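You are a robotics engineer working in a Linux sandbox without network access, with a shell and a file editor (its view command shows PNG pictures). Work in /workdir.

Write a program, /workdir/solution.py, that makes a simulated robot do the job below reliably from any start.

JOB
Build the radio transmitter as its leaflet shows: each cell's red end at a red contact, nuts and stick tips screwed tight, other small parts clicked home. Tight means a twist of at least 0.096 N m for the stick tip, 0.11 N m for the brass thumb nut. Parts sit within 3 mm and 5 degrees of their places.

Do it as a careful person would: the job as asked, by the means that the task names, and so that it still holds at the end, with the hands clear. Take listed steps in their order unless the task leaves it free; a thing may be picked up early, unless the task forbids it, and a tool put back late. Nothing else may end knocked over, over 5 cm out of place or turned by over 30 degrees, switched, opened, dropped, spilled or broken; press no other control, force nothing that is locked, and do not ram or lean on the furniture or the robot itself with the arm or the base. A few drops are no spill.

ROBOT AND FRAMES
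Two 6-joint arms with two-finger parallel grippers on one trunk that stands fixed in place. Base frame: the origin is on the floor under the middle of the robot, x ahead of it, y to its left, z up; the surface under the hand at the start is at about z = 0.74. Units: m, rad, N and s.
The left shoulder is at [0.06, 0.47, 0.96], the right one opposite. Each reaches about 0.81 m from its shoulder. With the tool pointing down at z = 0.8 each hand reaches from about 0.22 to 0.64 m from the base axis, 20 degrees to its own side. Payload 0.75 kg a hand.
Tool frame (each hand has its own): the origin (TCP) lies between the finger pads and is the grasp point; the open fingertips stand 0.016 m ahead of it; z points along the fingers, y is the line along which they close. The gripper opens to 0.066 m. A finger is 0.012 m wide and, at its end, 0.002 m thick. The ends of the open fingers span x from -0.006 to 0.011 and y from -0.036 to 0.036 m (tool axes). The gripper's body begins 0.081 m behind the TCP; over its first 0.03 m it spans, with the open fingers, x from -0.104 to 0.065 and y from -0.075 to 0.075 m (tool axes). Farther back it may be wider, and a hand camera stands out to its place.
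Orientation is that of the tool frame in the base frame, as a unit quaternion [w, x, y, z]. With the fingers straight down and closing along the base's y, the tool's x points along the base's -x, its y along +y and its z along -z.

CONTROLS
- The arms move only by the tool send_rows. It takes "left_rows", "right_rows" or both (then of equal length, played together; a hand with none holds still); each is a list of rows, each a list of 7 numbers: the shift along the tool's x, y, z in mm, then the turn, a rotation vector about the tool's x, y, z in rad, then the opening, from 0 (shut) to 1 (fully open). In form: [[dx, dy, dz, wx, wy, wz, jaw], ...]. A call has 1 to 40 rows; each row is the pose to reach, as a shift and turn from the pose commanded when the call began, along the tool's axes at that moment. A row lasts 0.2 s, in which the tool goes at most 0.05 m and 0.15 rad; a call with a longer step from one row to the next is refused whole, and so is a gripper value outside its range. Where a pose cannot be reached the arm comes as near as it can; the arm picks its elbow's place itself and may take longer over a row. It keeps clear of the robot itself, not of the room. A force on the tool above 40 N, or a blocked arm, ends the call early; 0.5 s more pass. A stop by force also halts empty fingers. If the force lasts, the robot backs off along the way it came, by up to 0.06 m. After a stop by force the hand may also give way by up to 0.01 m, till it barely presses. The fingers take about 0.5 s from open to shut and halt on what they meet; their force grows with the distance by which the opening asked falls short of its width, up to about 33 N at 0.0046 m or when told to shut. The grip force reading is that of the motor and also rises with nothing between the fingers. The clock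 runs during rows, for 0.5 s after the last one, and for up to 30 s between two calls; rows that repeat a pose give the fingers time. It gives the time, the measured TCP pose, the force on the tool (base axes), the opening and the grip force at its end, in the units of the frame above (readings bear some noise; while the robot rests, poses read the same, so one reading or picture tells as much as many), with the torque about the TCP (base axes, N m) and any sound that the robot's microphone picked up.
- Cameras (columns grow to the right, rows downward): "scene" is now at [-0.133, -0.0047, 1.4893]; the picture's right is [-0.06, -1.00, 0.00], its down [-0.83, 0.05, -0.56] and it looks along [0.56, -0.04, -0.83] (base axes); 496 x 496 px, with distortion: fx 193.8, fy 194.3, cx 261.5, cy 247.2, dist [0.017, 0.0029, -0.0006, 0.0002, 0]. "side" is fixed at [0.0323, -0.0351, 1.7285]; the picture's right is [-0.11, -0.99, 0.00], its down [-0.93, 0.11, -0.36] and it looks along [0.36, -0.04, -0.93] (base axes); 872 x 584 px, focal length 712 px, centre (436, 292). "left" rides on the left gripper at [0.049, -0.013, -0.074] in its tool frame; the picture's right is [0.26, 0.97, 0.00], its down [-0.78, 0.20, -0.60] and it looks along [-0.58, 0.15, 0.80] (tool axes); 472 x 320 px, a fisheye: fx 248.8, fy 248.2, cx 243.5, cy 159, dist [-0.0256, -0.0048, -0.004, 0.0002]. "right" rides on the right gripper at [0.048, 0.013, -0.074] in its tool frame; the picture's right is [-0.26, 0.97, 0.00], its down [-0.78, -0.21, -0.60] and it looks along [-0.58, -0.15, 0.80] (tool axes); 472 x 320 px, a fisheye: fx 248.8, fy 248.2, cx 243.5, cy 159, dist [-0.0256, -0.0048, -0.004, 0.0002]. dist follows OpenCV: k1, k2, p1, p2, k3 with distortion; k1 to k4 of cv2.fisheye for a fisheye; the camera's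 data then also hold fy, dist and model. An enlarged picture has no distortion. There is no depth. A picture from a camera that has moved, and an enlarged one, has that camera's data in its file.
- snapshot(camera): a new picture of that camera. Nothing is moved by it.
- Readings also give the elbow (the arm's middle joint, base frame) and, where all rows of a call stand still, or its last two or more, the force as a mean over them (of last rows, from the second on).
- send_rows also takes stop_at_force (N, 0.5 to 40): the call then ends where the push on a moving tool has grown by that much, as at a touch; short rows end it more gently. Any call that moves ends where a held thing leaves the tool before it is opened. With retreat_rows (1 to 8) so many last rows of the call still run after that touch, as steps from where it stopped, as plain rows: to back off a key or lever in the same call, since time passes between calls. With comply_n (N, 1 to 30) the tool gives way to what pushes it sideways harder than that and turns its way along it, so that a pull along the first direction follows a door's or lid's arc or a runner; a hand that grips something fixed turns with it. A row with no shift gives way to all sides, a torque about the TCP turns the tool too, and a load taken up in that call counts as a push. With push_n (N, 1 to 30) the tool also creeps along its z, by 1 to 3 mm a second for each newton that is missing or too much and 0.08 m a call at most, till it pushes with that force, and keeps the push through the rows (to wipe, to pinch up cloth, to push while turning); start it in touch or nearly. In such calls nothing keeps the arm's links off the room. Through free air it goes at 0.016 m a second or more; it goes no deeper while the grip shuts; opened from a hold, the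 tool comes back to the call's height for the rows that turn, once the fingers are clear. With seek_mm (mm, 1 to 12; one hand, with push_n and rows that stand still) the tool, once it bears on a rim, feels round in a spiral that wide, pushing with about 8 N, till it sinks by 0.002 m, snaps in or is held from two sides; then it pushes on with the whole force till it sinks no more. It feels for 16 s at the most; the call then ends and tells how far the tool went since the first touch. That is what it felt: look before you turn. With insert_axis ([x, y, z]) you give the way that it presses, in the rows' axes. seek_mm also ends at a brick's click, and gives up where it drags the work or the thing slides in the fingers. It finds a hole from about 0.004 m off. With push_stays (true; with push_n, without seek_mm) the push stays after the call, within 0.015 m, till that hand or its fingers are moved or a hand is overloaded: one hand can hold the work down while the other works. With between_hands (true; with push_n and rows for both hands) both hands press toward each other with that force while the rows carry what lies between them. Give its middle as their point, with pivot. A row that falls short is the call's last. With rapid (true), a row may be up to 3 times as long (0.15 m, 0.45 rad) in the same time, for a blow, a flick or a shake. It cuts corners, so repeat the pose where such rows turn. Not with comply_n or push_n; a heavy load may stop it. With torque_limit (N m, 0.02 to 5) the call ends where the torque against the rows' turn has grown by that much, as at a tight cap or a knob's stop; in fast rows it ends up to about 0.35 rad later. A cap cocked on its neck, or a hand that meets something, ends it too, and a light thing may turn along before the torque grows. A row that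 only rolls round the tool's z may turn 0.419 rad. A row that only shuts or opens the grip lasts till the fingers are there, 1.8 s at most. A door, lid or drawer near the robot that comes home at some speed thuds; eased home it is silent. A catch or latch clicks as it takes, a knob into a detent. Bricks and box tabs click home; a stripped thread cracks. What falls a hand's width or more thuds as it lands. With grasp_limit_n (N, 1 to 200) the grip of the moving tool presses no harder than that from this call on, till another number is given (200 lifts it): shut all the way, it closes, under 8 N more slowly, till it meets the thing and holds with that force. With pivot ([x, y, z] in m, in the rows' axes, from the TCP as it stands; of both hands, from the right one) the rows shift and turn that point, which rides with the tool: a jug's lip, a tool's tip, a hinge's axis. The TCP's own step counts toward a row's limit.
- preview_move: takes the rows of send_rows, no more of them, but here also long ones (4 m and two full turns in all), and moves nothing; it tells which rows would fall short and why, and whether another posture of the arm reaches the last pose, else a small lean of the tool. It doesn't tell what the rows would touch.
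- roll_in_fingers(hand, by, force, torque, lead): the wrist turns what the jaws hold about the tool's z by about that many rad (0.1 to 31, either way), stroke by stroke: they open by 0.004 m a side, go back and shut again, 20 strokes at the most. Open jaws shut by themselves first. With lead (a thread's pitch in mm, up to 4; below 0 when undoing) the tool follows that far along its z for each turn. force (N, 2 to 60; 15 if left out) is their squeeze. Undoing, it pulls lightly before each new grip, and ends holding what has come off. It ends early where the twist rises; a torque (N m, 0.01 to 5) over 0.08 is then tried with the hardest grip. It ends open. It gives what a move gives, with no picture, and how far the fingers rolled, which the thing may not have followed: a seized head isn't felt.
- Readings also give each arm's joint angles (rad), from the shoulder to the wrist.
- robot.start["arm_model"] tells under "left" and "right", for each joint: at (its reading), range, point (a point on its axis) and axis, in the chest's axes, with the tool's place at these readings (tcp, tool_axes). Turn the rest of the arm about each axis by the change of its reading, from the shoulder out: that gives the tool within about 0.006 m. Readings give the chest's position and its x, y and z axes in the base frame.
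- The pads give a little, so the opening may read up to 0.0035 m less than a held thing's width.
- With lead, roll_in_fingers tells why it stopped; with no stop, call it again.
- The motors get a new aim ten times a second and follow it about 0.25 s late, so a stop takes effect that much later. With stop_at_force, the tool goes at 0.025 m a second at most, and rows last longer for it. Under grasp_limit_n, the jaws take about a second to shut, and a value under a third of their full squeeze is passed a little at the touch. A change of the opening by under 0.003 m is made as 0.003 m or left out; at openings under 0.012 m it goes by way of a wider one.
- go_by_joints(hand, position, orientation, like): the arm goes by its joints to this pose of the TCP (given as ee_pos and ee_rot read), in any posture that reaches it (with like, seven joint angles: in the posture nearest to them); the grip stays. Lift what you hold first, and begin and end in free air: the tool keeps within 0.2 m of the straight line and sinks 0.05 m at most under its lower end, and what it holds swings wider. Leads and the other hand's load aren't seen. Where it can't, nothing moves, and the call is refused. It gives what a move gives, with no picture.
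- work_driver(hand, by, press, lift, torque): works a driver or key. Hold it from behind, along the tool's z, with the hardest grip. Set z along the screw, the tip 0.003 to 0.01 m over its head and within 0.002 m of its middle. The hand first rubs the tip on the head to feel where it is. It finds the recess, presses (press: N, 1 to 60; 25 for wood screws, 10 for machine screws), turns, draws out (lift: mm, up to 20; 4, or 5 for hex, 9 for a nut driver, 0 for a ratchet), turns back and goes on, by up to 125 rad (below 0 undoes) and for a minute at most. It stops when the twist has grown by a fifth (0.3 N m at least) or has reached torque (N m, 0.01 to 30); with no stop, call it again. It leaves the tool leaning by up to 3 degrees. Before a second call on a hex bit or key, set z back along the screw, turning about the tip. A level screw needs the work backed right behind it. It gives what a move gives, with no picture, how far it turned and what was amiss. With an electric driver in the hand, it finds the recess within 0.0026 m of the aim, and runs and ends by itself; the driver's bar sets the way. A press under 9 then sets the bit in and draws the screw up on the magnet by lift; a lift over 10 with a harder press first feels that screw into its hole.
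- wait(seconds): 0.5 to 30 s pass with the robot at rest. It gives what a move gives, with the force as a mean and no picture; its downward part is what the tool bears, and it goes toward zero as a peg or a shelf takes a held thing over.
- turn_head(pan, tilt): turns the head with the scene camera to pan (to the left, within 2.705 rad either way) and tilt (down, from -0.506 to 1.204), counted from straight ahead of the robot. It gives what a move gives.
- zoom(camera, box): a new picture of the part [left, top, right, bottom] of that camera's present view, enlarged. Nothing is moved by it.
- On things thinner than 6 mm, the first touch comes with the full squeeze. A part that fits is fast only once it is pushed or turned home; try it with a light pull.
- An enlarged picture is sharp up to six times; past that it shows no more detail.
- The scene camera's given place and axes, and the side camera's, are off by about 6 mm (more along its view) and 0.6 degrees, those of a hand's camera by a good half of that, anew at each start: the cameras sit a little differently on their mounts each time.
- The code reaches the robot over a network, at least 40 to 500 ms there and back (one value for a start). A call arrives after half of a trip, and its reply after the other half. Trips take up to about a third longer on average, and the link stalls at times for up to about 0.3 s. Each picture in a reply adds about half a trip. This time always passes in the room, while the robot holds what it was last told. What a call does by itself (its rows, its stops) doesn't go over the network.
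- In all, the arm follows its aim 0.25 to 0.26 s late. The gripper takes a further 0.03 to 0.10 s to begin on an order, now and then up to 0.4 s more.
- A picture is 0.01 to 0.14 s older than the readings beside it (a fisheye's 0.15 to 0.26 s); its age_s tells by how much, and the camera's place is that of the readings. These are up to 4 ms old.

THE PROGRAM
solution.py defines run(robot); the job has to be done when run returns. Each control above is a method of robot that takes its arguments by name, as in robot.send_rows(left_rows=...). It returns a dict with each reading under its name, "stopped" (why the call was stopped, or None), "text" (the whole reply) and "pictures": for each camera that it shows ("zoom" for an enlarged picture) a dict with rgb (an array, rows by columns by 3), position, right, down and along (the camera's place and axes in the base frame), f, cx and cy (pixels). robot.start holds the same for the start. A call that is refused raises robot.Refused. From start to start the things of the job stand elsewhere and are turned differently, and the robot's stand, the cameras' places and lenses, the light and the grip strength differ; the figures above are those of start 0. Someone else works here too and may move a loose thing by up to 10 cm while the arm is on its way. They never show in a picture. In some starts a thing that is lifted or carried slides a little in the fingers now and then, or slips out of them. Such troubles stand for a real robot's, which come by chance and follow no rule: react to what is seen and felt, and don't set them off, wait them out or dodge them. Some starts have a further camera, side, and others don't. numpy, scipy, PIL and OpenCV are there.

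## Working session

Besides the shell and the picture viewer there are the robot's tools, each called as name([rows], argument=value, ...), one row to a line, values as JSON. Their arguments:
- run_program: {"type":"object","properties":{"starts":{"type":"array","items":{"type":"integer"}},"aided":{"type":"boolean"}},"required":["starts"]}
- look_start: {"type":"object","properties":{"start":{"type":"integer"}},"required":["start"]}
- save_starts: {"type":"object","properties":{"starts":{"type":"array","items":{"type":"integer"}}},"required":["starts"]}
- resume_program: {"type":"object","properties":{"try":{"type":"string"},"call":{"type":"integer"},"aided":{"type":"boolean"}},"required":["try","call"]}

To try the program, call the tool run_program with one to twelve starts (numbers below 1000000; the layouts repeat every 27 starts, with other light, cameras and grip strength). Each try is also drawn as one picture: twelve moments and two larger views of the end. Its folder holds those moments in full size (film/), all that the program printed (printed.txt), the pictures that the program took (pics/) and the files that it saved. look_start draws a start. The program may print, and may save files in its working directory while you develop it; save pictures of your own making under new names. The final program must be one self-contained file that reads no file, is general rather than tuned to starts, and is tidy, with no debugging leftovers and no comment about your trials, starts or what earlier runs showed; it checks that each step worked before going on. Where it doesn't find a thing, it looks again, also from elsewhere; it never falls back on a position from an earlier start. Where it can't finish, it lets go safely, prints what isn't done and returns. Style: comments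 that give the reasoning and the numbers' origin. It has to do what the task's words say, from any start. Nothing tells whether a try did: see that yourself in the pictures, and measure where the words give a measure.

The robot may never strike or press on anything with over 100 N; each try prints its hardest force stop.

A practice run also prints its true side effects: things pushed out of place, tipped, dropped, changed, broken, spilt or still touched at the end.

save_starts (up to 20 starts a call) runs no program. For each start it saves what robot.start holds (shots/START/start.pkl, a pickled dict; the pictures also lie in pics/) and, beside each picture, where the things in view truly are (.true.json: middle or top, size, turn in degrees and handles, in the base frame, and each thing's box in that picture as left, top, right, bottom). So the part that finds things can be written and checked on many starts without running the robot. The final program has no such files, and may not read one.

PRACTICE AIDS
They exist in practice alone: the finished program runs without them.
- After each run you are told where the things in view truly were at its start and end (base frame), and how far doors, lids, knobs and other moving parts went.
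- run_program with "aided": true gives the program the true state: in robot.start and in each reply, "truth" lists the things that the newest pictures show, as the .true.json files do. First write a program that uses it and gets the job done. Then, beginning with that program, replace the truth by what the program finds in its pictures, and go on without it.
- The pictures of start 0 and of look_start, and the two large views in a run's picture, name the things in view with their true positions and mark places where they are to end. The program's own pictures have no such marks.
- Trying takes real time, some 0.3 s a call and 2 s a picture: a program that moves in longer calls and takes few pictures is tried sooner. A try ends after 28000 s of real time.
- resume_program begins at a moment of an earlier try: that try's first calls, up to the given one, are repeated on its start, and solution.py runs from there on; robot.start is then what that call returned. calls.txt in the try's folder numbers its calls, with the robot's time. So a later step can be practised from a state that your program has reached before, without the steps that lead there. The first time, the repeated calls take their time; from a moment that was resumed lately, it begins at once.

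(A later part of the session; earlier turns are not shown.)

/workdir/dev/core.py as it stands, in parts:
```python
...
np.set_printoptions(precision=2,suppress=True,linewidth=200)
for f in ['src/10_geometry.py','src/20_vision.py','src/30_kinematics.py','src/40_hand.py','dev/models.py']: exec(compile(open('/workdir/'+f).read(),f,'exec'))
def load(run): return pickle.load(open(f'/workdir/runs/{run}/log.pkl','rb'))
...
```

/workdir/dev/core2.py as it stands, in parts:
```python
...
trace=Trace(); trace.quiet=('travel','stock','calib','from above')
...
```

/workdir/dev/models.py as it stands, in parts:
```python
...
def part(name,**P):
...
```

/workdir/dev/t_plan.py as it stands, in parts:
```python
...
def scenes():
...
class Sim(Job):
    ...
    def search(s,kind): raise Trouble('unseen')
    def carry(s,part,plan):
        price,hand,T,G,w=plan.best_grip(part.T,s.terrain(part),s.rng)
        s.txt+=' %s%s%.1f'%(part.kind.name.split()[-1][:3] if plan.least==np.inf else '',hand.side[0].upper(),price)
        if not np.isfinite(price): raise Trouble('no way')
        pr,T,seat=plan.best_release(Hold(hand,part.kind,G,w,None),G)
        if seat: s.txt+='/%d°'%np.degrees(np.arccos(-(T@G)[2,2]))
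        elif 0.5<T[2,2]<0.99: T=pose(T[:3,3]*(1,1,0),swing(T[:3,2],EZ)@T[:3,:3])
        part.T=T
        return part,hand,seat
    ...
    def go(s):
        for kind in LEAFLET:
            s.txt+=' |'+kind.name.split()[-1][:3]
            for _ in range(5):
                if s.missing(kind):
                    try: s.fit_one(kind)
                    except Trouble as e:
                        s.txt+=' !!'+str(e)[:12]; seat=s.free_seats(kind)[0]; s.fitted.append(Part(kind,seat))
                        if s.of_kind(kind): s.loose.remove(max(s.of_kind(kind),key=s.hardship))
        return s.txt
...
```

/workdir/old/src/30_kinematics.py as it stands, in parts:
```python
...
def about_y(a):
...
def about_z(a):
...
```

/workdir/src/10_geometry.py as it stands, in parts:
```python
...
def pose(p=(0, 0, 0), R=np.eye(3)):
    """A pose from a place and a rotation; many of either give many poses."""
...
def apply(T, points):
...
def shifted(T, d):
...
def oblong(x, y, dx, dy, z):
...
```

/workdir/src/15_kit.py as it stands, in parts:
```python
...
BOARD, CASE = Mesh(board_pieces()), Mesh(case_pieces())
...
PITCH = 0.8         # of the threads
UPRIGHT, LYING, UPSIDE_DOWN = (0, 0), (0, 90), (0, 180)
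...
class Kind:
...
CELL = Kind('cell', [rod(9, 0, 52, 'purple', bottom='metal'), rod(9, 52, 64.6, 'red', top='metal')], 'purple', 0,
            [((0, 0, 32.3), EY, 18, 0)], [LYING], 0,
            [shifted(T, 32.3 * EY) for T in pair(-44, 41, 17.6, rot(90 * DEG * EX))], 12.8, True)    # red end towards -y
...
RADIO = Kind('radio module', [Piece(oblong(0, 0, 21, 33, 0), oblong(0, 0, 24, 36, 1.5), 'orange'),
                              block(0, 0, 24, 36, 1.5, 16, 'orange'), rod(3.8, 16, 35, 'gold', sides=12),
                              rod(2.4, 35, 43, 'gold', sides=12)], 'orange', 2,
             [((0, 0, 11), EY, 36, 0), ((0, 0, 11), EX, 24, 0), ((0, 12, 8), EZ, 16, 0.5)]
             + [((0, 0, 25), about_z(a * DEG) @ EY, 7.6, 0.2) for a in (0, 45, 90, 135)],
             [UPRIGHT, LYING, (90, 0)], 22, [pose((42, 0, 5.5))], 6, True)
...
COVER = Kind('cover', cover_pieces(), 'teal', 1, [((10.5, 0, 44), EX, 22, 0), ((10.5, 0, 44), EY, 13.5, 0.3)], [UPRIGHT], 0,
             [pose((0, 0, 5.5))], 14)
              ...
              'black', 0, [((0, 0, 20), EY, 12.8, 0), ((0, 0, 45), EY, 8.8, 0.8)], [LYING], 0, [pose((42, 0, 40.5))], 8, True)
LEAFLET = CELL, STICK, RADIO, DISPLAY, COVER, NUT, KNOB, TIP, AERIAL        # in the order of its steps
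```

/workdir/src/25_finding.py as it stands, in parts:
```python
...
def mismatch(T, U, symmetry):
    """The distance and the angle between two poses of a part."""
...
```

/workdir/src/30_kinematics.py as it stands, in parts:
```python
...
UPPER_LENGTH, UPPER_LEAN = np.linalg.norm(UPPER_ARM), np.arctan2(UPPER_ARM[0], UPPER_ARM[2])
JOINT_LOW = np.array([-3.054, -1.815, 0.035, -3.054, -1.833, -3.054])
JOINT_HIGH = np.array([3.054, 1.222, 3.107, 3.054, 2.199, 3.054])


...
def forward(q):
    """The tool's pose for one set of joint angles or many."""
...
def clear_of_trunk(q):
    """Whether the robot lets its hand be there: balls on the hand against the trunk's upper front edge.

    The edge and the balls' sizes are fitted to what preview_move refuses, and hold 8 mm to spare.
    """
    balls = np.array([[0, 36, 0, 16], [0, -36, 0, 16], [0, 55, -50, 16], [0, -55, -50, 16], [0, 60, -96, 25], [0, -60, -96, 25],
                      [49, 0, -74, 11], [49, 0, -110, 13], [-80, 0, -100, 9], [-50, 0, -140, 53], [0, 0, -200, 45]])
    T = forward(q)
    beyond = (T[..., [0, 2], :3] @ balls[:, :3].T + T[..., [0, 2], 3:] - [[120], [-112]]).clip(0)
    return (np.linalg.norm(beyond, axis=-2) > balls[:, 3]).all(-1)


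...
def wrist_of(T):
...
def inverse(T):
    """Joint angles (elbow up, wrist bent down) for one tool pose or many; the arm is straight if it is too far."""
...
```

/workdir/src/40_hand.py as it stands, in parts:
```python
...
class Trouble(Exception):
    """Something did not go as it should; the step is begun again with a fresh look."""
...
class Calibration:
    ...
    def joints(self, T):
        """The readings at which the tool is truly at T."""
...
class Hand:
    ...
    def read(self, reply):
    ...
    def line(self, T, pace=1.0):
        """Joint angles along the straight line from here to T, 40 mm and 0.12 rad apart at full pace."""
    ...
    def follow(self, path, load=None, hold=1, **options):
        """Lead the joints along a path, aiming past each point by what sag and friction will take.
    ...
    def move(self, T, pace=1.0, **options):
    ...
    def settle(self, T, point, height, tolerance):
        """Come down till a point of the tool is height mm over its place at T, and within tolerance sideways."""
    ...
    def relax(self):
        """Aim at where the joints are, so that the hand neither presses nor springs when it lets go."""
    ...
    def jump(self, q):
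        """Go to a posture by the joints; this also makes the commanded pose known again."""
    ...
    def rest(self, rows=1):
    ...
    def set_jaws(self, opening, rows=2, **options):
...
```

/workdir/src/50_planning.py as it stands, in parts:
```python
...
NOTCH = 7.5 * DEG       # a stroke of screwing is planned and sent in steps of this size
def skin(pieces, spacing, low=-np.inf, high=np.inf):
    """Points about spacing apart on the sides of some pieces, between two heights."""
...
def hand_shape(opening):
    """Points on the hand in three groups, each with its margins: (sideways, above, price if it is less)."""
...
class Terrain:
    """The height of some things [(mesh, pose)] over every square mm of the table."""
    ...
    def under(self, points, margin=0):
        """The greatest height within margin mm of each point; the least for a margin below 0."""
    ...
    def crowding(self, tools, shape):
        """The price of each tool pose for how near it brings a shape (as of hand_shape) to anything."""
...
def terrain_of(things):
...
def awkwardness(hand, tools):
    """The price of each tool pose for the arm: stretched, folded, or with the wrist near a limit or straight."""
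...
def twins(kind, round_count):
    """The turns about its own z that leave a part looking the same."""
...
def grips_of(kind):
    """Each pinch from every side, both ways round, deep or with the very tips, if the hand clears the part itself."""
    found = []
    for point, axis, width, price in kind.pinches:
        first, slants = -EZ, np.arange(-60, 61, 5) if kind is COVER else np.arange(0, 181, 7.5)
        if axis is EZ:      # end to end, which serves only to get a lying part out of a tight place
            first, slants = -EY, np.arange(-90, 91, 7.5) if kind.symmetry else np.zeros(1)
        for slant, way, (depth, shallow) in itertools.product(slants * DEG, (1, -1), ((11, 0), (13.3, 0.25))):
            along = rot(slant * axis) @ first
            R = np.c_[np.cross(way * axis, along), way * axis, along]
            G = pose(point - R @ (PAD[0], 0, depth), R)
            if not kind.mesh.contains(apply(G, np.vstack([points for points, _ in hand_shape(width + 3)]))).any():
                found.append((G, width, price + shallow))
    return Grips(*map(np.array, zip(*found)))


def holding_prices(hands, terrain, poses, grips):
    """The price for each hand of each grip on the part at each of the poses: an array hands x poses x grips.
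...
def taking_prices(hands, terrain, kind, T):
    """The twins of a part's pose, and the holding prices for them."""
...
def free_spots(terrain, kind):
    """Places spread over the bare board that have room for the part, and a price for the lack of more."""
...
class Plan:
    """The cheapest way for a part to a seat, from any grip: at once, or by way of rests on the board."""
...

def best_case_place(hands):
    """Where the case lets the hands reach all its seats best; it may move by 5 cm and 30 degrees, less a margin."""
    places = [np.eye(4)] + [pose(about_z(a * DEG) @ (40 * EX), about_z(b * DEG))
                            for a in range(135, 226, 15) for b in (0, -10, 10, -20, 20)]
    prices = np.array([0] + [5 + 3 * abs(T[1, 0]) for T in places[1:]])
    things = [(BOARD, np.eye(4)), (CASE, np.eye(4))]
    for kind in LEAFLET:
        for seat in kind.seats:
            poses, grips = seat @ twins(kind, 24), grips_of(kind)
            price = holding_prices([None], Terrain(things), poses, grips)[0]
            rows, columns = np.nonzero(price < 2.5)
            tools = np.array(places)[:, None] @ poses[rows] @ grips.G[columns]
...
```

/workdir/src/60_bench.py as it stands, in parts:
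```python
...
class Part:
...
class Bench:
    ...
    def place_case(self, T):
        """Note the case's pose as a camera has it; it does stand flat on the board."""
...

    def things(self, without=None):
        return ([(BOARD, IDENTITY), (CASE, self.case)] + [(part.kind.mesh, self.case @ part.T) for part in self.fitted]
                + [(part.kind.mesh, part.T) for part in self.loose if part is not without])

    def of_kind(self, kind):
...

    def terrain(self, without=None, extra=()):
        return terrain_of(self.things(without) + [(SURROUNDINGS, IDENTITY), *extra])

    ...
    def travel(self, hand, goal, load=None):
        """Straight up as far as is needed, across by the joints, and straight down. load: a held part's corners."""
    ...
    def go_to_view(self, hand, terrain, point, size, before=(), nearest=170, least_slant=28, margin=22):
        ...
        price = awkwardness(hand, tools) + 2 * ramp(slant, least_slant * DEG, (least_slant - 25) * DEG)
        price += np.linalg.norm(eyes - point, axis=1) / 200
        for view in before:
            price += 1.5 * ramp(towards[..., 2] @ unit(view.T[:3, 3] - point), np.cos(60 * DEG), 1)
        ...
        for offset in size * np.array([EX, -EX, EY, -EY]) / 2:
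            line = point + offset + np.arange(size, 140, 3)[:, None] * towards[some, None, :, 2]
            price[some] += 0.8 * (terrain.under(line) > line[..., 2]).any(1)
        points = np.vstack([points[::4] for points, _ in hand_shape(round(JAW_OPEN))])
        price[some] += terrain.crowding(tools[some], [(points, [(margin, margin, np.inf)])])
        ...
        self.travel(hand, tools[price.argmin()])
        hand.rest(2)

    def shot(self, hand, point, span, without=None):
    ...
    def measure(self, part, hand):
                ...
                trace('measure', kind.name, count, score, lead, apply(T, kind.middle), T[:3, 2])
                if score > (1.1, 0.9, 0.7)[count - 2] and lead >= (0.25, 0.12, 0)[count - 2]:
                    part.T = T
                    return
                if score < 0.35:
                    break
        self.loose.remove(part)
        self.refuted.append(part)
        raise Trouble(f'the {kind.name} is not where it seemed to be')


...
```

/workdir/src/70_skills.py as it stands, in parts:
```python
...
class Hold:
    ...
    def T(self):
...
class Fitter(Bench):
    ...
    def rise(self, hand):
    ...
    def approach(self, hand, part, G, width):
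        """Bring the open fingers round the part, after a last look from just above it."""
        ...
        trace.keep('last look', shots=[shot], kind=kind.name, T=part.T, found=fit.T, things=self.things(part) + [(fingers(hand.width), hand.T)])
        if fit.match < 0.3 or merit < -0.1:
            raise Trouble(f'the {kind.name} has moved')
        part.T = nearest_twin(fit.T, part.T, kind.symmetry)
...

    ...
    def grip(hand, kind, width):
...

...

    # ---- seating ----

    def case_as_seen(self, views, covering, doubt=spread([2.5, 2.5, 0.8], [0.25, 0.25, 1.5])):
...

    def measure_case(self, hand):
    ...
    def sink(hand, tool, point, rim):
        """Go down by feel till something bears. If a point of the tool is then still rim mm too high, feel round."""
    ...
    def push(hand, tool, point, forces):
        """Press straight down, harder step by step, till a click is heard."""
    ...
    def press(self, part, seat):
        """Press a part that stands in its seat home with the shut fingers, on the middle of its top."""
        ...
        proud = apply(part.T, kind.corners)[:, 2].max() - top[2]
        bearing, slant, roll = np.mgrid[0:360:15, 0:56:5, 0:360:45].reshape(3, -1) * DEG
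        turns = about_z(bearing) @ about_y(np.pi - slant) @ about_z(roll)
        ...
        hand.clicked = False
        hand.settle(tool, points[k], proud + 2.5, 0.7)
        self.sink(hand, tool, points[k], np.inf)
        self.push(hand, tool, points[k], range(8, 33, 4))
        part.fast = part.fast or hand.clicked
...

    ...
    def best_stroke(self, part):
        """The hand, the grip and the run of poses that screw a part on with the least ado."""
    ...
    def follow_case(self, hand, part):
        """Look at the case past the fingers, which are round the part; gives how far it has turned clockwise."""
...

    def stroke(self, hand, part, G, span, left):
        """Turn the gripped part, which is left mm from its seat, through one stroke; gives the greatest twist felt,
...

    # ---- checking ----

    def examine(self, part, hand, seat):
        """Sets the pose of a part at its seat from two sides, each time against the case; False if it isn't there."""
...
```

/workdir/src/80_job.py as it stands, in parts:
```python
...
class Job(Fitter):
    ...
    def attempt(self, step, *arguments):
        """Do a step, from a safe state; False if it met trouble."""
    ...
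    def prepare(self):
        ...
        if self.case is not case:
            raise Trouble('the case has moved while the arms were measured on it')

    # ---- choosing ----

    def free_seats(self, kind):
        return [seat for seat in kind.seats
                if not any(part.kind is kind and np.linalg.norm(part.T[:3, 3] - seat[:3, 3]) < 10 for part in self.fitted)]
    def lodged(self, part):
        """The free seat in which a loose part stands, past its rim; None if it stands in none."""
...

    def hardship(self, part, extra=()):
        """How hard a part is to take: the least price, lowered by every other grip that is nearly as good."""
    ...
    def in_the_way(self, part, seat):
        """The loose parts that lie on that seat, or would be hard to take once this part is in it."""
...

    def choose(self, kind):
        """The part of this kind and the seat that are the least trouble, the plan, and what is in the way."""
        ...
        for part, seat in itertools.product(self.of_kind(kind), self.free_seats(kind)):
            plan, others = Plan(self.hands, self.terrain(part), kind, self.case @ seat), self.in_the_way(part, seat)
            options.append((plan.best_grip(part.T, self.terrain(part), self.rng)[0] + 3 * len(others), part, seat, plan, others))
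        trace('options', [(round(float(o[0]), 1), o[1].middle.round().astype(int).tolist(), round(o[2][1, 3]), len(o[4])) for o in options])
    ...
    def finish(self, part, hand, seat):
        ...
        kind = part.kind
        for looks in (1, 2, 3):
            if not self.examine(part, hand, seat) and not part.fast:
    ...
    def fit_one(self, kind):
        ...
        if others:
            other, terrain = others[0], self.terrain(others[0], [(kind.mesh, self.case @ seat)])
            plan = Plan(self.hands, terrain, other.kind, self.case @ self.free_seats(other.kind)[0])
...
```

```bash
cd /workdir && python3 - <<'E'
import re
for r in ('038_start108','038_start113'):
    cur=[];S=[]
    for l in open(f'runs/{r}/trace.txt'):
        t=re.sub(r'[\[\](),]',' ',l).split()
        if t[1]=='stroke': S.append(('str%s %d°'%(t[-1],57.3*(1-float(t[-2])**2)**.5),[]))
        if t[1]=='gripped' and S: S[-1][1].append([])
        if t[1]=='turn': S[-1][1][-1].append('%d'%round(100*float(t[3])))
        if t[1]=='case' and S and S[-1][1] and S[-1][1][-1] and abs(float(t[-1]))>0.8: S[-1][1][-1].append('(%.0f°)'%float(t[-1]))
    for n,ss in S:
        ss=[s for s in ss if s]; free=[int(x) for s in ss[:-5] for x in s if x[0]!='(']
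        print(r[-3:],n,len(ss),'free',(min(free),max(free)) if free else '', ' | '.join(' '.join(s) for s in ss[-(5 if '22' in n[4:] or '13' in n[4:] else 1):]))
E
```

```text
108 str43 0° 0 free  
108 str43 0° 0 free  
108 str43 0° 8 free (-5, 4) 24 18
108 str19 22° 21 free (-11, 7) 0 6 19 8 5 29 12 3 19 15 13 10 21 | 21 17 9 9 12 14 9 0 8 6 11 11 5 19 | 19 13 6 17 15 7 4 13 4 13 15 10 4 16 | 20 10 10 1 19 5 18 13 5 25 12 8 9 16 | 15 19 9 6 13 5 18 13 6 15 16 12 9 8
108 str23 22° 6 free (-8, -2) -2 -9 -3 -3 -4 -11 | -4 -5 -2 -3 -7 2 | -3 -5 -6 -3 -4 0 | -10 -6 -3 -3 0 3 | -6 0 -4 -6 0 -2
108 str25 13° 4 free  -3 -9 -1 -2 1 9 10 3 9 12 4 11 9 8 -5 4 (-1°) | 7 0 17 8 4 0 1 11 9 4 8 11 5 10 8 6 1 | 12 3 11 11 8 -5 9 6 7 11 11 -3 14 6 10 7 5 -3 | 12 9 0 13 4 7 11 2 15 8 1 9 5 11 0 0
108 str21 22° 13 free (-8, 21) -6 11 0 10 14 9 4 11 -1 5 7 9 5 7 | 0 2 -4 0 -1 11 4 2 8 -5 8 | 1 11 4 9 15 4 7 7 7 -3 10 12 7 7 14 | 0 8 4 4 2 9 7 -1 12 6 7 11 | 2 9 6 7 11 7 5 4 2 12 -9 14
113 str43 0° 8 free (-5, 6) 20 16 (-2°)
113 str18 22° 22 free (-14, 5) 8 6 12 -1 22 20 12 -2 20 16 2 5 | 19 14 5 19 9 7 14 17 7 7 20 15 5 0 | 13 24 10 2 21 13 6 23 10 4 19 17 9 | 5 14 3 14 15 3 11 18 7 4 19 9 | 6 13 8 2 16 4 6 5 12 14 14
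113 str26 13° 5 free  -4 -6 -2 -4 1 -4 -4 | 2 -2 -5 -4 -3 0 -4 | -4 -4 -3 -6 -5 2 -3 | 3 -1 -4 -5 -1 0 -2 | -4 -4 -1 -4 -5 -7 -9
113 str44 0° 2 free  12 17 6 10 15 7 15 13 6 10 16 10 -3 7 10 1 11 6 8 5 5 8 14 6 2 3 3 3 14
```

```bash
cd /workdir && python3 - <<'E'
exec(open('/workdir/dev/core2.py').read())
L=pickle.load(open('runs/038_start108/log.pkl','rb'))['log']
print(type(L[0]), L[0].keys() if isinstance(L[0],dict) else len(L[0]))
for i in (774,775):
    e=L[i]; r=e['r'] if isinstance(e,dict) and 'r' in e else e
    print(str({k:(v if k!='right_rows' else len(v)) for k,v in (e['kw'] if isinstance(e,dict) and 'kw' in e else {}).items()})[:100], str(r)[-1500:] if i==775 else '')
E
sed -n '/^class Spy/,/^def /p' dev/core.py | head -20
```

```text
<class 'dict'> dict_keys(['name', 'k', 'r'])
{} 
{} rce: 0.0\nright_joint angles: [1.285, 0.262, 0.0, 2.066, -0.473, 0.754, 0.45]\nright_elbow: [0.098, -0.3399, 1.2339]\nright hand out of reach, approached as far as the arm can: row 2 (row 2: the arm would meet the robot's body; short by 0.006 m and 0.0 rad)\nright joints allow a turn about the tool's z of: [2.618, -3.491]\nchest position: [-0.0, -0.0, 0.9599]\nchest axes: [[1.0, 0.0, 0.0], [0.0, 1.0, 0.0], [0.0, 0.0, 1.0]]\nhead pan, tilt: [-0.002, 0.948]", 'time_s': 1245.2, 'left_ee_pos': [0.3334, 0.44, 1.0068], 'left_ee_rot': [-0.007, 0.0, 1.0, 0.001], 'left_contact_force': [0.6, 0.4, 0.6], 'left_ft_torque': [-0.02, 0.04, 0.01], 'left_gripper_width': 0.0659, 'left_finger_force': 0.1, 'left_joint angles': [0.11, -0.248, 0.0, 2.018, -0.002, 1.389, 0.11], 'left_elbow': [0.0439, 0.472, 1.2649], 'right_ee_pos': [0.2259, -0.1275, 0.8397], 'right_ee_rot': [0.145, -0.545, 0.821, -0.085], 'right_contact_force': [1.0, 0.4, 0.8], 'right_ft_torque': [-0.05, 0.04, -0.03], 'right_gripper_width':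 0.0655, 'right_finger_force': 0.0, 'right_joint angles': [1.285, 0.262, 0.0, 2.066, -0.473, 0.754, 0.45], 'right_elbow': [0.098, -0.3399, 1.2339], 'right hand out of reach, approached as far as the arm can': "row 2 (row 2: the arm would meet the robot's body; short by 0.006 m and 0.0 rad)", "right joints allow a turn about the tool's z of": [2.618, -3.491], 'chest position': [-0.0, -0.0, 0.9599], 'chest axes': [[1.0, 0.0, 0.0], [0.0, 1.0, 0.0], [0.0, 0.0, 1.0]], 'head pan, tilt': [-0.002, 0.948]}
class Spy:
    """robot wrapper that logs"""
    def __init__(s,robot): s.robot=robot; s.start=robot.start; s.Refused=robot.Refused; s.log=[]; s.truth=robot.start.get('truth')
    def __getattr__(s,name):
        def f(**k):
            r=getattr(s.robot,name)(**k); s.log.append(dict(name=name,k=k,r={a:b for a,b in r.items() if a!='pictures'}))
            if r.get('truth'): s.truth=r['truth']
            return r
        return f
def tool_R(yaw,tilt=0,roll=0): return about_z(yaw*DEG)@about_y(-tilt*DEG)@rot([roll*DEG,0,0])@np.diag([-1.,1,-1])
```

```bash
cd /workdir && python3 - <<'E'
def edit(p,*pairs):
    s=open(p).read()
    for a,b in zip(pairs[::2],pairs[1::2]):
        if isinstance(a,tuple):
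            i=s.index(a[0]); j=s.index(a[1],i) if a[1] else len(s); s=s[:i]+b+s[j:]
        else:
            assert s.count(a)==1,(p,a,s.count(a)); s=s.replace(a,b)
    open(p,'w').write(s)
open('dev/ed.py','w').write('''def edit(p,*pairs):
    p='/workdir/src/'+p; s=open(p).read()
    for a,b in zip(pairs[::2],pairs[1::2]):
        if isinstance(a,tuple):
            i=s.index(a[0]); j=s.index(a[1],i) if a[1] else len(s); s=s[:i]+b+s[j:]
        else:
            assert s.count(a)==1,(p,a,s.count(a)); s=s.replace(a,b)
    open(p,'w').write(s)
''')
exec(open('dev/ed.py').read())
edit('15_kit.py',"LEAFLET = CELL,","""# The empty case can be slid about by the display's socket.
EMPTY_CASE = Kind('case', CASE.pieces, 'black', 1, [((-12, 0, 19), EY, 35.2, 0), ((-12, 0, 19), EX, 11.2, 0)], [UPRIGHT], 0, [], 0)
LEAFLET = CELL,""")
edit('50_planning.py',"np.arange(-60, 61, 5) if kind is COVER else","np.arange(-60, 61, 5) if kind.symmetry == 1 else",
("def best_case_place",None),'''def worst_seat(hands, case):
    """The highest of the least holding prices at each of the seats, with the case at this pose."""
    things, worst = [(BOARD, np.eye(4)), (CASE, case)], 0
    for kind in LEAFLET:
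        for seat in kind.seats:
            worst = max(worst, holding_prices(hands, Terrain(things), case @ seat @ twins(kind, 24), grips_of(kind)).min())
            things.append((kind.mesh, case @ seat))
    return worst


@functools.cache
def pokes():
    """Attitudes of the shut hand, slanted up to 55 degrees: the turn, the lowest point of its fingers, and a price."""
    bearing, slant, roll = np.mgrid[0:360:15, 0:56:5, 0:360:45].reshape(3, -1) * DEG
    turns, ends = about_z(bearing) @ about_y(np.pi - slant) @ about_z(roll), oblong(3.75, 0, 10.5, 4.4, 16)
    shares = np.exp(-2 * (turns[:, 2] @ ends.T))
    return turns, shares @ ends / shares.sum(1, keepdims=True), (slant / (40 * DEG)) ** 2 + 0.3 * np.abs(np.cos(roll))


def poke_prices(hands, terrain, spot):
    """The tool poses that put the shut fingers on a spot, and each one's price for each hand."""
    turns, points, price = pokes()
    tools = pose(spot - np.einsum('nij,nj->ni', turns, points), turns)
    prices = np.array([price + awkwardness(hand, tools) for hand in hands])
    some = np.flatnonzero(np.isfinite(prices).any(0))
    prices[:, some] += terrain.crowding(tools[some], hand_shape(0))
    return tools, prices


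def hardship(hands, terrain, kind, T):
    """How hard a part is to take, up to 7: the least price, lowered by every other grip that is nearly as good."""
    return -0.5 * np.log(np.exp(-taking_prices(hands, terrain, kind, T)[1].min(1) / 0.5).sum() + 1e-6)
''')
edit('60_bench.py',"def things(self, without=None):","def things(self, *without):",
"for part in self.loose if part is not without])","for part in self.loose if part not in without])",
"def terrain(self, without=None, extra=()):\n        return terrain_of(self.things(without)","def terrain(self, *without, extra=()):\n        return terrain_of(self.things(*without)",
"""        price += np.linalg.norm(eyes - point, axis=1) / 200
""","""        price += np.linalg.norm(eyes - point, axis=1) / 200 + np.where(np.isinf(awkwardness(hand, pose(-20 * EX) @ tools)), 3, 0)
""",
"""            line = point + offset + np.arange(size, 140, 3)[:, None] * towards[some, None, :, 2]
            price[some] += 0.8 * (terrain.under(line) > line[..., 2]).any(1)
""","""            line = point + offset + np.arange(size, nearest, 3)[:, None] * towards[some, None, :, 2]
            behind_trunk = (apply(inv(hand.model.base), line)[..., [0, 2]] < TRUNK_EDGE + 10).all(-1)
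            price[some] += 0.8 * ((terrain.under(line) > line[..., 2]) | behind_trunk).any(1)
""",
"""                if score > (1.1, 0.9, 0.7)[count - 2] and lead >= (0.25, 0.12, 0)[count - 2]:
                    part.T = T
                    return
""","""                if score > 0.6:
                    part.T = T
                if score > (1.1, 0.9, 0.7)[count - 2] and lead >= (0.25, 0.12, 0)[count - 2]:
                    return
""")
edit('30_kinematics.py',"JOINT_LOW = np.array([-3.054, -1.815, 0.035, -3.054, -1.833, -3.054])\nJOINT_HIGH = np.array([3.054, 1.222, 3.107, 3.054, 2.199, 3.054])\n",
"TRUNK_EDGE = np.array([120, -112])      # x and z of the trunk's upper front edge\n",
"- [[120], [-112]])","- TRUNK_EDGE[:, None])","balls on the hand against the trunk's upper front edge.","balls on the hand against the trunk's edge.")
edit('70_skills.py',"""        if fit.match < 0.3 or merit < -0.1:
""","""        # Glare and shade may spoil either the colours or the edges, but not both.
        if fit.match < (0.3 if merit > 0.1 else 0.4 if merit > -0.4 else 0.6):
""",
("        bearing, slant, roll = np.mgrid","        hand.rest(2)\n        # This posture"),'''        tools, prices = poke_prices(self.hands, self.terrain(part), top)
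        if not np.isfinite(prices.min()):
            raise Trouble(f'there is no way to press the {kind.name}')
        side, k = np.unravel_index(prices.argmin(), prices.shape)
        hand, point = self.hands[side], pokes()[1][k]
        self.park(but=hand)
        hand.set_jaws(0, 3)
        self.travel(hand, shifted(tools[k], (proud + 20) * EZ))
''',
"hand.settle(tool, points[k], proud + 2.5, 0.7)\n        self.sink(hand, tool, points[k], np.inf)\n        self.push(hand, tool, points[k], range(8, 33, 4))",
"hand.settle(tool, point, proud + 2.5, 0.7)\n        self.sink(hand, tool, point, np.inf)\n        self.push(hand, tool, point, range(8, 33, 4))",
"    # ---- seating ----\n",'''    # ---- sliding ----

    def shove(self, part):
        """With the shut fingers, push a part that no grip can get at 25 mm along, towards more room."""
        kind, others, options = part.kind, self.terrain(part), []
        outline, spots = apply(part.T, skin(kind.pieces, 3)), free_spots(others, kind)[0]
        middle = outline.mean(0)
        for way in about_z(np.arange(0, 360, 30) * DEG + self.rng.random()) @ EX:
            goal, ahead = shifted(part.T, 25 * way), np.vstack([outline + d * way for d in (8, 16, 25)])
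            price = (3 * (others.under(ahead) > ahead[:, 2] + 2).any() + 0.4 * hardship(self.hands, others, kind, goal)
                     + 0.04 * np.linalg.norm(spots - middle - 25 * way, axis=1).min())
            in_line = outline[np.abs((outline - middle) @ np.cross(EZ, way)) < 7]
            for gap_behind in (6, 14):
                reach = ((middle - in_line) @ way).max() + gap_behind
                start, step = middle - reach * way, (gap_behind + 25) * way
                start[2] = max(others.under(np.linspace(start, start + step), 4).max(), outline[:, 2].min()) + 3.5
                tools, prices = poke_prices(self.hands, self.terrain(), start)
                prices = (prices + poke_prices(self.hands, others, start + step)[1]) / 2
                side, k = np.unravel_index(prices.argmin(), prices.shape)
                if start[2] < outline[:, 2].max() - 3:
                    options.append((price + prices.min(), self.hands[side], tools[k], pokes()[1][k], step, goal))
        price, hand, tool, point, step, goal = min(options, key=lambda option: option[0], default=[np.inf] * 6)
        trace('shove', price, step, goal[:3, 3] if options else 0, tool[:3, 2] if options else 0)
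        if np.isfinite(price):
            self.park(but=hand)
            hand.set_jaws(0, 3)
            self.travel(hand, shifted(tool, 30 * EZ))
            hand.settle(tool, point, 0, 2)
            hand.move(shifted(tool, step), 0.1)
            hand.move(shifted(tool, 0.8 * step + 5 * EZ), 0.1)
            part.T = goal
            self.rise(hand)

    def draw_case_near(self):
        """Slide the empty case 32 mm towards the robot, which leaves some of the 5 cm for its creeping later."""
        grips, step = grips_of(EMPTY_CASE), -32 * EX
        prices = holding_prices(self.hands, self.terrain(), self.case[None], grips)[:, 0]
        if not np.isfinite(prices.min()):
            return
        side, k = np.unravel_index(prices.argmin(), prices.shape)
        hand, width = self.hands[side], grips.width[k]
        self.measure_case(hand)
        tool = self.case @ grips.G[k]
        hand.set_jaws(width + 8)
        self.travel(hand, shifted(tool, 30 * EZ))
        hand.settle(tool, PAD, 0.3, 1.0)
        self.grip(hand, EMPTY_CASE, width)
        tool = hand.T
        hand.move(shifted(tool, step), 0.05, load=-2 * EZ)
        hand.relax()
        self.place_case(hand.T @ inv(tool) @ self.case)
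        hand.set_jaws(width + 8, 4)
        self.rise(hand)

    # ---- seating ----
''',
("    def stroke(self","    # ---- checking"),'''    def stroke(self, hand, part, G, span, left, twists):
        """Turn the gripped part, which is left mm from its seat, through one stroke; True once it is tight.

        The twists that are felt are added to the list.
        """
        start, angle, along = part.T, 0.0, 0.0
        while angle < span - 0.01:
            # From the first touch the twist grows by 0.05 N m with each notch.
            notches = 1 if max(twists) > 0.07 else 2 if left - PITCH * angle / (2 * np.pi) < 0.9 else 4
            angles = np.minimum(angle + NOTCH * np.arange(1, notches + 1), span)
            # The push keeps the thread in touch and the case on the board.
            hand.follow([hand.model.joints(T) for T in start @ pose(R=about_z(-angles)) @ G], load=-4 * EZ)
            # Only the last joint runs freely enough to tell the twist; its own friction is 0.025 N m.
            twists.append((-hand.torque @ forward(hand.q)[:3, 2] - 0.025) / -G[2, 2])
            angle = angles[-1]
            trace('turn', angle / DEG, twists[-1], hand.force[2], hand.width)
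            # The case stands loose, and it takes 0.2 N m to turn it along.
            if twists[-1] > 0.07:
                along += self.follow_case(hand, part)
            # A free thread reads 0.07 N m at most. On a tight one the pads stick and slip, so the readings jump.
            if np.sum(np.array(twists) > part.kind.twist + 0.025) >= 3 or along > 3 * DEG:
                return True
        return False

    def screw(self, part, seat):
        """Turn a part that stands on its thread, stroke by stroke, till it is tight; gives the hand that did it."""
        kind, width, twists = part.kind, part.kind.pinches[0][2], [0.0]
        hand, G, poses = self.best_stroke(part)
        left, span, part.T = part.T[2, 3] - seat[2, 3], (len(poses) - 1) * NOTCH, poses[0]
        self.approach(hand, part, G, width)
        opening = hand.opening
        while True:
            part.T = pose((*part.T[:2, 3], seat[2, 3] + max(left, 0)), poses[0, :3, :3])
            self.grip(hand, kind, width)
            part.fast = self.stroke(hand, part, G, span, left, twists)
            left -= PITCH * span / (2 * np.pi)
            hand.relax()
            hand.set_jaws(opening, 3)
            if part.fast or left < -2 * PITCH:
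                break
            back = part.T @ pose(6 * EZ, about_z(np.arange(-span, 0.01, NOTCH))) @ G
            hand.follow([hand.model.joints(T) for T in back], hold=3)
            self.follow_case(hand, part)
            trace('height', (inv(self.case) @ part.T)[:3, 3], left, max(twists))
            hand.settle(part.T @ G, PAD, 0.3, 1.0)
        self.rise(hand)
        return hand

''')
edit('80_job.py',
"""            raise Trouble('the case has moved while the arms were measured on it')
""","""            raise Trouble('the case has moved while the arms were measured on it')

    def bring_in_reach(self):
        if np.linalg.norm(self.case[:2, 3]) < 10 and worst_seat(self.hands, self.case) > 2.5:
            self.draw_case_near()
""",
("    def hardship(self","    def choose("),'''    def in_the_way(self, part, seat, plan):
        """The loose parts that lie on that seat, keep the hand from it, or would be hard to take once this part is in it."""
        home, found = self.case @ seat, []
        seated = [(part.kind.mesh, home)]
        for other in self.loose:
            if other is not part and np.linalg.norm(other.middle - home[:3, 3]) < 140 + part.kind.radius:
                now, then = (hardship(self.hands, self.terrain(other, extra=extra), other.kind, other.T) for extra in ((), seated))
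                if (then > max(now + 0.5, 1) or terrain_of(seated).under(apply(other.T, skin(other.kind.pieces, 5)), -2).max() > 0
                        or plan.least > 5 and Plan(self.hands, self.terrain(part, other), part.kind, home).least < plan.least - 2):
                    found.append(other)
        return found

''',
"""            plan, others = Plan(self.hands, self.terrain(part), kind, self.case @ seat), self.in_the_way(part, seat)
""","""            plan = Plan(self.hands, self.terrain(part), kind, self.case @ seat)
            others = self.in_the_way(part, seat, plan)
""",
"""        if not np.isfinite(price):
            raise Trouble(f'there is no way to take""","""        if not np.isfinite(price):
            self.shove(part)
            raise Trouble(f'there is no way to take""",
"self.terrain(others[0], [(kind.mesh, self.case @ seat)])","self.terrain(others[0], extra=[(kind.mesh, self.case @ seat)])",
("        for looks in (1, 2, 3):","        self.loose.remove(part)\n        self.fitted"),'''        for looks in (1, 2, 3, 4):
            if not self.examine(part, hand, seat) and not part.fast:
                self.loose.remove(part)
                raise Trouble(f'the {kind.name} is not in its seat')
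            # Of the 3 mm and 5 degrees that are allowed, about a third is kept for the cameras' error.
            distance, angle = mismatch(self.case @ seat, part.T, kind.symmetry)
            home, proud = distance < 2 and angle < 3.5 * DEG, part.T[2, 3] - seat[2, 3]
            # Heights are seen to 0.4 mm; a thread that seemed tight a whole turn above its seat is tried again.
            if kind.twist and proud > 0.9 and looks < 3:
                part.fast = False
            if home and (part.fast or not (kind.clicks or kind.twist)):
                break
            if looks == 4:
                # What is all the way down after being pressed or turned so often is left as it is.
                if not (part.fast or (kind.clicks or kind.twist) and home and proud < 0.9):
                    return False
                print(f'Doubtful: the {kind.name} seems {distance:.1f} mm and {angle / DEG:.0f} degrees off,',
                      'though it is fast.' if part.fast else 'but was not felt to go home.')
            elif not part.fast:
                if self.lodged(part) is None:
                    return False
                if kind.twist or kind.clicks:
                    hand = self.screw(part, seat) if kind.twist else self.press(part, seat)
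''',
"""            return
        for kind in LEAFLET:""","""            return
        any(self.attempt(self.bring_in_reach) for _ in range(3))
        for kind in LEAFLET:""")
E
grep -n "JOINT_LOW\|JOINT_HIGH\|self.hardship\|self.things(without)" src/*.py; sed -i 's/key=s.hardship/key=lambda p:hardship(s.hands,s.terrain(p),p.kind,p.T)/' dev/t_plan.py
cat > /tmp/f4.py <<'E'
__name__='x'; exec(open('/workdir/dev/t_plan.py').read())
D=scenes()
class Stop(Exception): pass
def park(but=None): raise Stop
for lay,kind in ((21,RADIO),(4,RADIO)):
    J=Sim(lay,D[lay]); J.park=park; t0=time.time()
    try: J.shove(J.of_kind(kind)[0])
    except Stop: print('%.0fs'%(time.time()-t0))
for lay in (0,3,21):
    J=Sim(lay,D[lay]); t0=time.time(); print(lay,worst_seat(J.hands,J.case),'%.0fs'%(time.time()-t0)); g=grips_of(EMPTY_CASE)
    P=holding_prices(J.hands,J.terrain(),J.case[None],g)[:,0]; s,k=np.unravel_index(P.argmin(),P.shape); print(P.min(),s,g.G[k][:3,2],g.width[k])
print(Sim(3,D[3],pose((-32,0,0))).go())
E
python3 /tmp/f4.py
```

```text
src/60_bench.py:124:        return Shot(view, Drawing(view, self.things(without) + [(fingers(hand.width), hand.T)]))
   0 shove 5.76 [ 23.2  -31.35   0.  ] [ 89.62 -46.55  12.  ] [ 0.43  0.25 -0.87]
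2s
   0 shove 8.45 [-15.55 -35.76   0.  ] [112.08  29.54  11.91] [ 0.35 -0.35 -0.87]
1s
0 0.44748634 3s
0.83419645 1 [ 0.    0.34 -0.94] 11.2
3 inf 2s
1.8928003 1 [ 0.77  0.   -0.64] 35.2
21 1.5640541 2s
0.82878894 1 [ 0.34  0.   -0.94] 35.2
 |cel L2.1/24° L3.1 R1.7/22° |uni R1.9/37° R5.5 L3.6/37° |mod R6.2 R4.0/37° |dis L4.2 R2.8/29° |cov Linf !!no way |nut R1.0/22° str16/29° R2.5 L1.3/29° str12/29° |kno R2.1/37° R4.7 L2.6/37° |tip R3.3/45° str15/37° R5.4 L3.3/45° str12/37° |aer R2.8/37°
```

```bash
cd /workdir && cat > /tmp/f4.py <<'E'
__name__='x'; exec(open('/workdir/dev/t_plan.py').read())
D=scenes()
for case in ((-32,0,0),(-32,0,8),(-32,0,15),(-40,0,0),(-40,0,8),(-35,15,0),(-35,15,8),(-35,-15,15)):
    J=Sim(3,[p for p in D[3] if p[0]=='cover'],pose((*case[:2],0),about_z(case[2]*DEG))); txt=''
    for kind in LEAFLET[:5]:
        txt+=' '+kind.name.split()[-1][:3]
        for seat in kind.seats:
            g=grips_of(kind); poses=J.case@seat@twins(kind,36); P=holding_prices(J.hands,J.terrain(*J.of_kind(kind)),poses,g)
            if kind is COVER: P=P+taking_prices(J.hands,J.terrain(J.loose[0]),COVER,J.loose[0].T)[1]/2
            h,a,b=np.unravel_index(P.argmin(),P.shape)
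            txt+=' %s%.1f/%d°'%('LR'[h],P.min(),np.degrees(np.arccos(-(poses[a]@g.G[b])[2,2])))
            J.fitted.append(Part(kind,seat))
    print(case,txt)
E
python3 /tmp/f4.py
```

```text
(-32, 0, 0)  cel L0.8/24° R0.6/22° uni L1.6/37° R0.6/37° mod R1.5/37° dis R1.3/29° cov Linf/59°
(-32, 0, 8)  cel L0.7/29° R0.7/12° uni L0.8/37° R1.4/45° mod R1.4/37° dis Linf/0° cov L1.9/50°
(-32, 0, 15)  cel L0.7/22° R0.8/17° uni L0.6/29° Linf/0° mod R1.4/45° dis L1.5/37° cov L1.4/45°
(-40, 0, 0)  cel L0.8/24° R0.6/22° uni L1.3/37° R0.5/37° mod R1.4/37° dis R1.0/29° cov L2.9/54°
(-40, 0, 8)  cel L0.7/29° R0.6/22° uni L0.7/37° R1.1/45° mod R1.3/37° dis L1.8/37° cov L1.7/45°
(-35, 15, 0)  cel L0.7/22° R0.6/22° uni L1.1/37° R0.7/37° mod R1.7/37° dis R1.6/37° cov L2.6/50°
(-35, 15, 8)  cel L0.6/22° R0.8/17° uni L0.7/37° R1.6/45° mod R1.6/37° dis L1.6/37° cov L1.5/45°
(-35, -15, 15)  cel L0.9/29° R0.6/10° uni L0.7/37° Linf/0° mod R1.0/37° dis L2.0/37° cov L1.6/50°
```

```bash
cd /workdir && python3 - <<'E'
exec(open('dev/ed.py').read())
edit('50_planning.py',("def worst_seat","@functools.cache\ndef pokes"),'''def worst_seat(hands, case, cover):
    """The highest of the least holding prices at each of the seats, with the case and the cover at these poses."""
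    things, worst = [(BOARD, np.eye(4)), (CASE, case)], 0
    for kind in LEAFLET:
        for seat in kind.seats:
            prices = holding_prices(hands, Terrain(things), case @ seat @ twins(kind, 24), grips_of(kind))
            if kind is COVER:       # the board has no room to set it down, so one grip has to do
                prices = np.maximum(prices, taking_prices(hands, Terrain(things[:1]), COVER, cover)[1])
            worst = max(worst, prices.min())
            things.append((kind.mesh, case @ seat))
    return worst


''')
edit('70_skills.py',('    def draw_case_near','        prices = holding_prices'),'''    def slide_case(self, goal):
        """Slide the empty case along the board to another pose."""
        grips = grips_of(EMPTY_CASE)
''',
"""        if not np.isfinite(prices.min()):
            return
""","""        if not np.isfinite(prices.min()):
            raise Trouble('there is no way to take hold of the case')
""",
"hand.move(shifted(tool, step), 0.05, load=-2 * EZ)","hand.move(goal @ inv(self.case) @ tool, 0.05, load=-2 * EZ)")
edit('80_job.py',("    def bring_in_reach","    # ---- choosing"),'''    def bring_in_reach(self):
        """If some seat is too far for the arms, draw the case nearer, by less than the 5 cm that it may move."""
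        if not self.of_kind(COVER):
            self.search(COVER)
        cover = self.of_kind(COVER)[0].T
        if worst_seat(self.hands, self.case, cover) > 2.5:
            places = [pose(-38 * EX, about_z(turn * DEG)) for turn in (0, 7, -7)]
            self.slide_case(min(places, key=lambda place: worst_seat(self.hands, place, cover)))

''')
E
cat > /tmp/f4.py <<'E'
__name__='x'; exec(open('/workdir/dev/t_plan.py').read())
D=scenes()
for lay in sorted(D):
    J=Sim(lay,D[lay]); cover=J.of_kind(COVER)[0].T; print(lay,'%.1f'%worst_seat(J.hands,J.case,cover),end='; ')
    if lay in(3,21): print([worst_seat(J.hands,pose(-38*EX,about_z(t*DEG)),cover) for t in (0,7,-7)])
print(Sim(3,D[3],pose((-38,0,0),about_z(7*DEG))).go())
E
python3 /tmp/f4.py
```

```text
0 0.6; 1 0.6; 2 0.6; 3 inf; [np.float32(2.2291799), np.float32(1.8110334), np.float32(inf)]
4 0.6; 5 0.6; 12 0.6; 17 0.6; 21 inf; [np.float32(1.5353619), np.float32(1.0066681), np.float32(inf)]
25 0.5; 26 inf;  |cel L1.9/22° L3.2 R1.8/22° |uni R3.1/45° R3.9 L2.0/37° |mod R5.4 R3.3/37° |dis L5.0/37° |cov L3.7/50° |nut R1.0/22° str13/22° R2.2 L1.0/22° str15/29° |kno R2.1/37° R4.4 L2.3/37° |tip R3.2/45° str15/37° R5.3 L3.0/37° str13/37° |aer R2.7/37°
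```

```bash
cd /workdir && cat > /tmp/f4.py <<'E'
__name__='x'; exec(open('/workdir/dev/t_plan.py').read())
D=scenes()
for lay in (26,21,3):
    J=Sim(lay,D[lay]); cover=J.of_kind(COVER)[0].T
    print(lay,[(d,a,t,round(float(worst_seat(J.hands,pose(about_z(a*DEG)@EX*d,about_z(t*DEG)),cover)),1)) for d,a in((0,0),(25,180),(25,135),(38,150)) for t in (0,7,14)])
E
python3 /tmp/f4.py
```

```text
26 [(0, 0, 0, inf), (0, 0, 7, inf), (0, 0, 14, inf), (25, 180, 0, inf), (25, 180, 7, inf), (25, 180, 14, inf), (25, 135, 0, inf), (25, 135, 7, inf), (25, 135, 14, inf), (38, 150, 0, inf), (38, 150, 7, inf), (38, 150, 14, inf)]
21 [(0, 0, 0, inf), (0, 0, 7, inf), (0, 0, 14, 1.5), (25, 180, 0, 2.2), (25, 180, 7, 1.3), (25, 180, 14, 1.0), (25, 135, 0, 1.7), (25, 135, 7, 1.1), (25, 135, 14, 0.8), (38, 150, 0, 1.2), (38, 150, 7, 0.8), (38, 150, 14, 0.6)]
3 [(0, 0, 0, inf), (0, 0, 7, inf), (0, 0, 14, inf), (25, 180, 0, inf), (25, 180, 7, inf), (25, 180, 14, inf), (25, 135, 0, inf), (25, 135, 7, inf), (25, 135, 14, inf), (38, 150, 0, 2.0), (38, 150, 7, 1.8), (38, 150, 14, inf)]
```

```bash
cd /workdir && cat > /tmp/f4.py <<'E'
__name__='x'; exec(open('/workdir/dev/t_plan.py').read())
D=scenes()
for lay in (26,0):
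    J=Sim(lay,D[lay]); cover=J.of_kind(COVER)[0].T; g=grips_of(COVER); print(cover[:3,3],cover[:2,0], len(g.G))
    h=J.hands[0]; seat=COVER.seats[0]
    Pt=taking_prices(J.hands,Terrain([(BOARD,IDENTITY)]),COVER,cover)[1][:,0]; Ps=holding_prices(J.hands,Terrain([(BOARD,IDENTITY),(CASE,IDENTITY)]),seat[None],g)[:,0]
    for k in range(len(g.G)):
        if np.isfinite(Ps[:,k]).any() and g.price[k] in (0,0.3) and round(np.degrees(np.arccos(-g.G[k,2,2])))%10==0 and lay==26:
            own=inv(h.model.base)@cover@g.G[k]
            print(g.width[k],g.G[k,:3,2],'seat',Ps[:,k],'take',Pt[:,k],inverse(own)[3:].round(1),np.linalg.norm(wrist_of(own)).round())
E
python3 /tmp/f4.py
```

```text
[ 12.48 205.79  -0.02] [-1.    0.02] 198
22.0 [ 0.   -0.77 -0.64] seat [1.58  inf] take [inf inf] [ 0.7  2.1 -2.2] 651.0
22.0 [ 0.   -0.77 -0.64] seat [1.18  inf] take [inf inf] [0.6 2.1 0.9] 655.0
22.0 [ 0.    0.17 -0.98] seat [ inf 0.18] take [0.01  inf] [-0.2  1.  -2.1] 520.0
22.0 [ 0.    0.17 -0.98] seat [ inf 0.29] take [0.01  inf] [-0.2  1.   1.1] 524.0
22.0 [ 0.    0.34 -0.94] seat [ inf 0.05] take [0.05  inf] [-0.4  0.9 -1.9] 501.0
22.0 [ 0.    0.34 -0.94] seat [ inf 0.05] take [0.05  inf] [-0.4  0.9  1.3] 505.0
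22.0 [ 0.    0.5  -0.87] seat [ inf 0.16] take [0.16  inf] [-0.7  0.8 -1.6] 485.0
22.0 [ 0.    0.5  -0.87] seat [ inf 0.16] take [0.16  inf] [-0.7  0.8  1.5] 488.0
22.0 [ 0.    0.64 -0.77] seat [ inf 0.38] take [0.39  inf] [-1.   0.8 -1.3] 472.0
22.0 [ 0.    0.64 -0.77] seat [ inf 0.38] take [0.39  inf] [-0.9  0.8  1.8] 474.0
22.0 [ 0.    0.77 -0.64] seat [ inf 0.75] take [0.75  inf] [-1.2  0.9 -1. ] 464.0
22.0 [ 0.    0.77 -0.64] seat [ inf 1.05] take [0.75  inf] [-1.2  0.9  2.1] 465.0
13.5 [ 0.77  0.   -0.64] seat [ inf 1.05] take [inf inf] [-0.5  2.3  2.5] 677.0
13.5 [ 0.77  0.   -0.64] seat [ inf 1.05] take [inf inf] [-0.5  2.3 -0.7] 681.0
13.5 [ 0.64  0.   -0.77] seat [ inf 0.68] take [inf inf] [-0.4  2.2  2.5] 653.0
13.5 [ 0.64  0.   -0.77] seat [ inf 0.68] take [inf inf] [-0.4  2.2 -0.6] 658.0
13.5 [ 0.5   0.   -0.87] seat [ inf 0.46] take [inf inf] [-0.3  2.   2.5] 627.0
13.5 [ 0.5   0.   -0.87] seat [ inf 0.46] take [inf inf] [-0.3  2.  -0.6] 632.0
13.5 [ 0.34  0.   -0.94] seat [ inf 0.35] take [inf inf] [-0.2  1.8  2.6] 599.0
13.5 [ 0.34  0.   -0.94] seat [ inf 0.35] take [inf inf] [-0.2  1.8 -0.6] 605.0
13.5 [ 0.17  0.   -0.98] seat [ inf 0.54] take [0.66  inf] [-0.1  1.4  2.6] 570.0
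13.5 [ 0.17  0.   -0.98] seat [ inf 0.43] take [0.72  inf] [-0.1  1.5 -0.6] 576.0
[ 24.63 205.02   0.02] [0. 1.] 198
```

```bash
cd /workdir && python3 - <<'E'
exec(open('dev/ed.py').read())
edit('50_planning.py',("            if kind is COVER:       # the board has","            worst = max"),'''            if kind is COVER:       # the board has no room to hand it across
                prices = np.maximum(prices.min((1, 2)), taking_prices(hands, Terrain(things[:1]), COVER, cover)[1].min((1, 2)))
''')
edit('80_job.py',("        if worst_seat(self.hands, self.case","    # ---- choosing"),'''        now = worst_seat(self.hands, self.case, cover)
        if now > 1:
            places = [pose(about_z(bearing * DEG) @ EX * distance, about_z(turn * DEG))
                      for distance in (25, 38) for bearing in (150, 180) for turn in (0, 7)]
            prices = [worst_seat(self.hands, place, cover) + 0.02 * np.linalg.norm(place[:3, 3]) for place in places]
            trace('case places', now, np.round(prices, 1))
            if min(prices) < now:
                self.slide_case(places[np.argmin(prices)])

''')
edit('80_job.py','"""If some seat is too far for the arms, draw the case nearer, by less than the 5 cm that it may move."""','"""If some seat is hard to reach, draw the case nearer, by less than the 5 cm that it may move."""')
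E
cat > /tmp/f4.py <<'E'
__name__='x'; exec(open('/workdir/dev/t_plan.py').read())
D=scenes()
Sim.slide_case=lambda s,T: setattr(s,'case',T)
for lay in (26,21,3):
    J=Sim(lay,D[lay]); J.bring_in_reach(); print(J.case[:2,3])
    if lay!=3: print(J.go())
E
python3 /tmp/f4.py
```

```text
   0 case places 1.18 [1.1 1.  1.2 1.  1.2 1.2 1.3 1.2]
[-21.65  12.5 ]
 |cel R0.8/0° L1.5/22° |uni R1.4/22° R4.0/22° |mod R3.8 R2.7 R0.9/22° |dis R0.2/14° |cov Linf !!no way |nut R0.1/0° str28/7° R1.2/22° str19/22° |kno R0.4/14° R3.6 R2.6/45° |tip R0.2/0° str44/0° R5.2 R3.3 R0.5/22° str18/29° |aer R0.5/14°
   0 case places inf [2.2 1.6 2.7 1.8 2.  1.6 2.3 1.8]
[-32.91  19.  ]
 |cel R1.4/17° L3.7/12° |uni R3.0 L1.3/29° modR5.8 R1.3/22° |mod R3.1 R1.3/29° |dis R0.7/22° |cov L2.4/45° |nut R0.0/7° str21/7° R2.2 L1.0/22° str14/22° |kno R0.6/22° R2.5/37° |tip R0.4/14° str22/22° R3.2/45° str15/37° |aer R1.3/29°
   0 case places inf [inf inf inf inf 2.8 2.5 3.  2.6]
[-32.91  19.  ]
```

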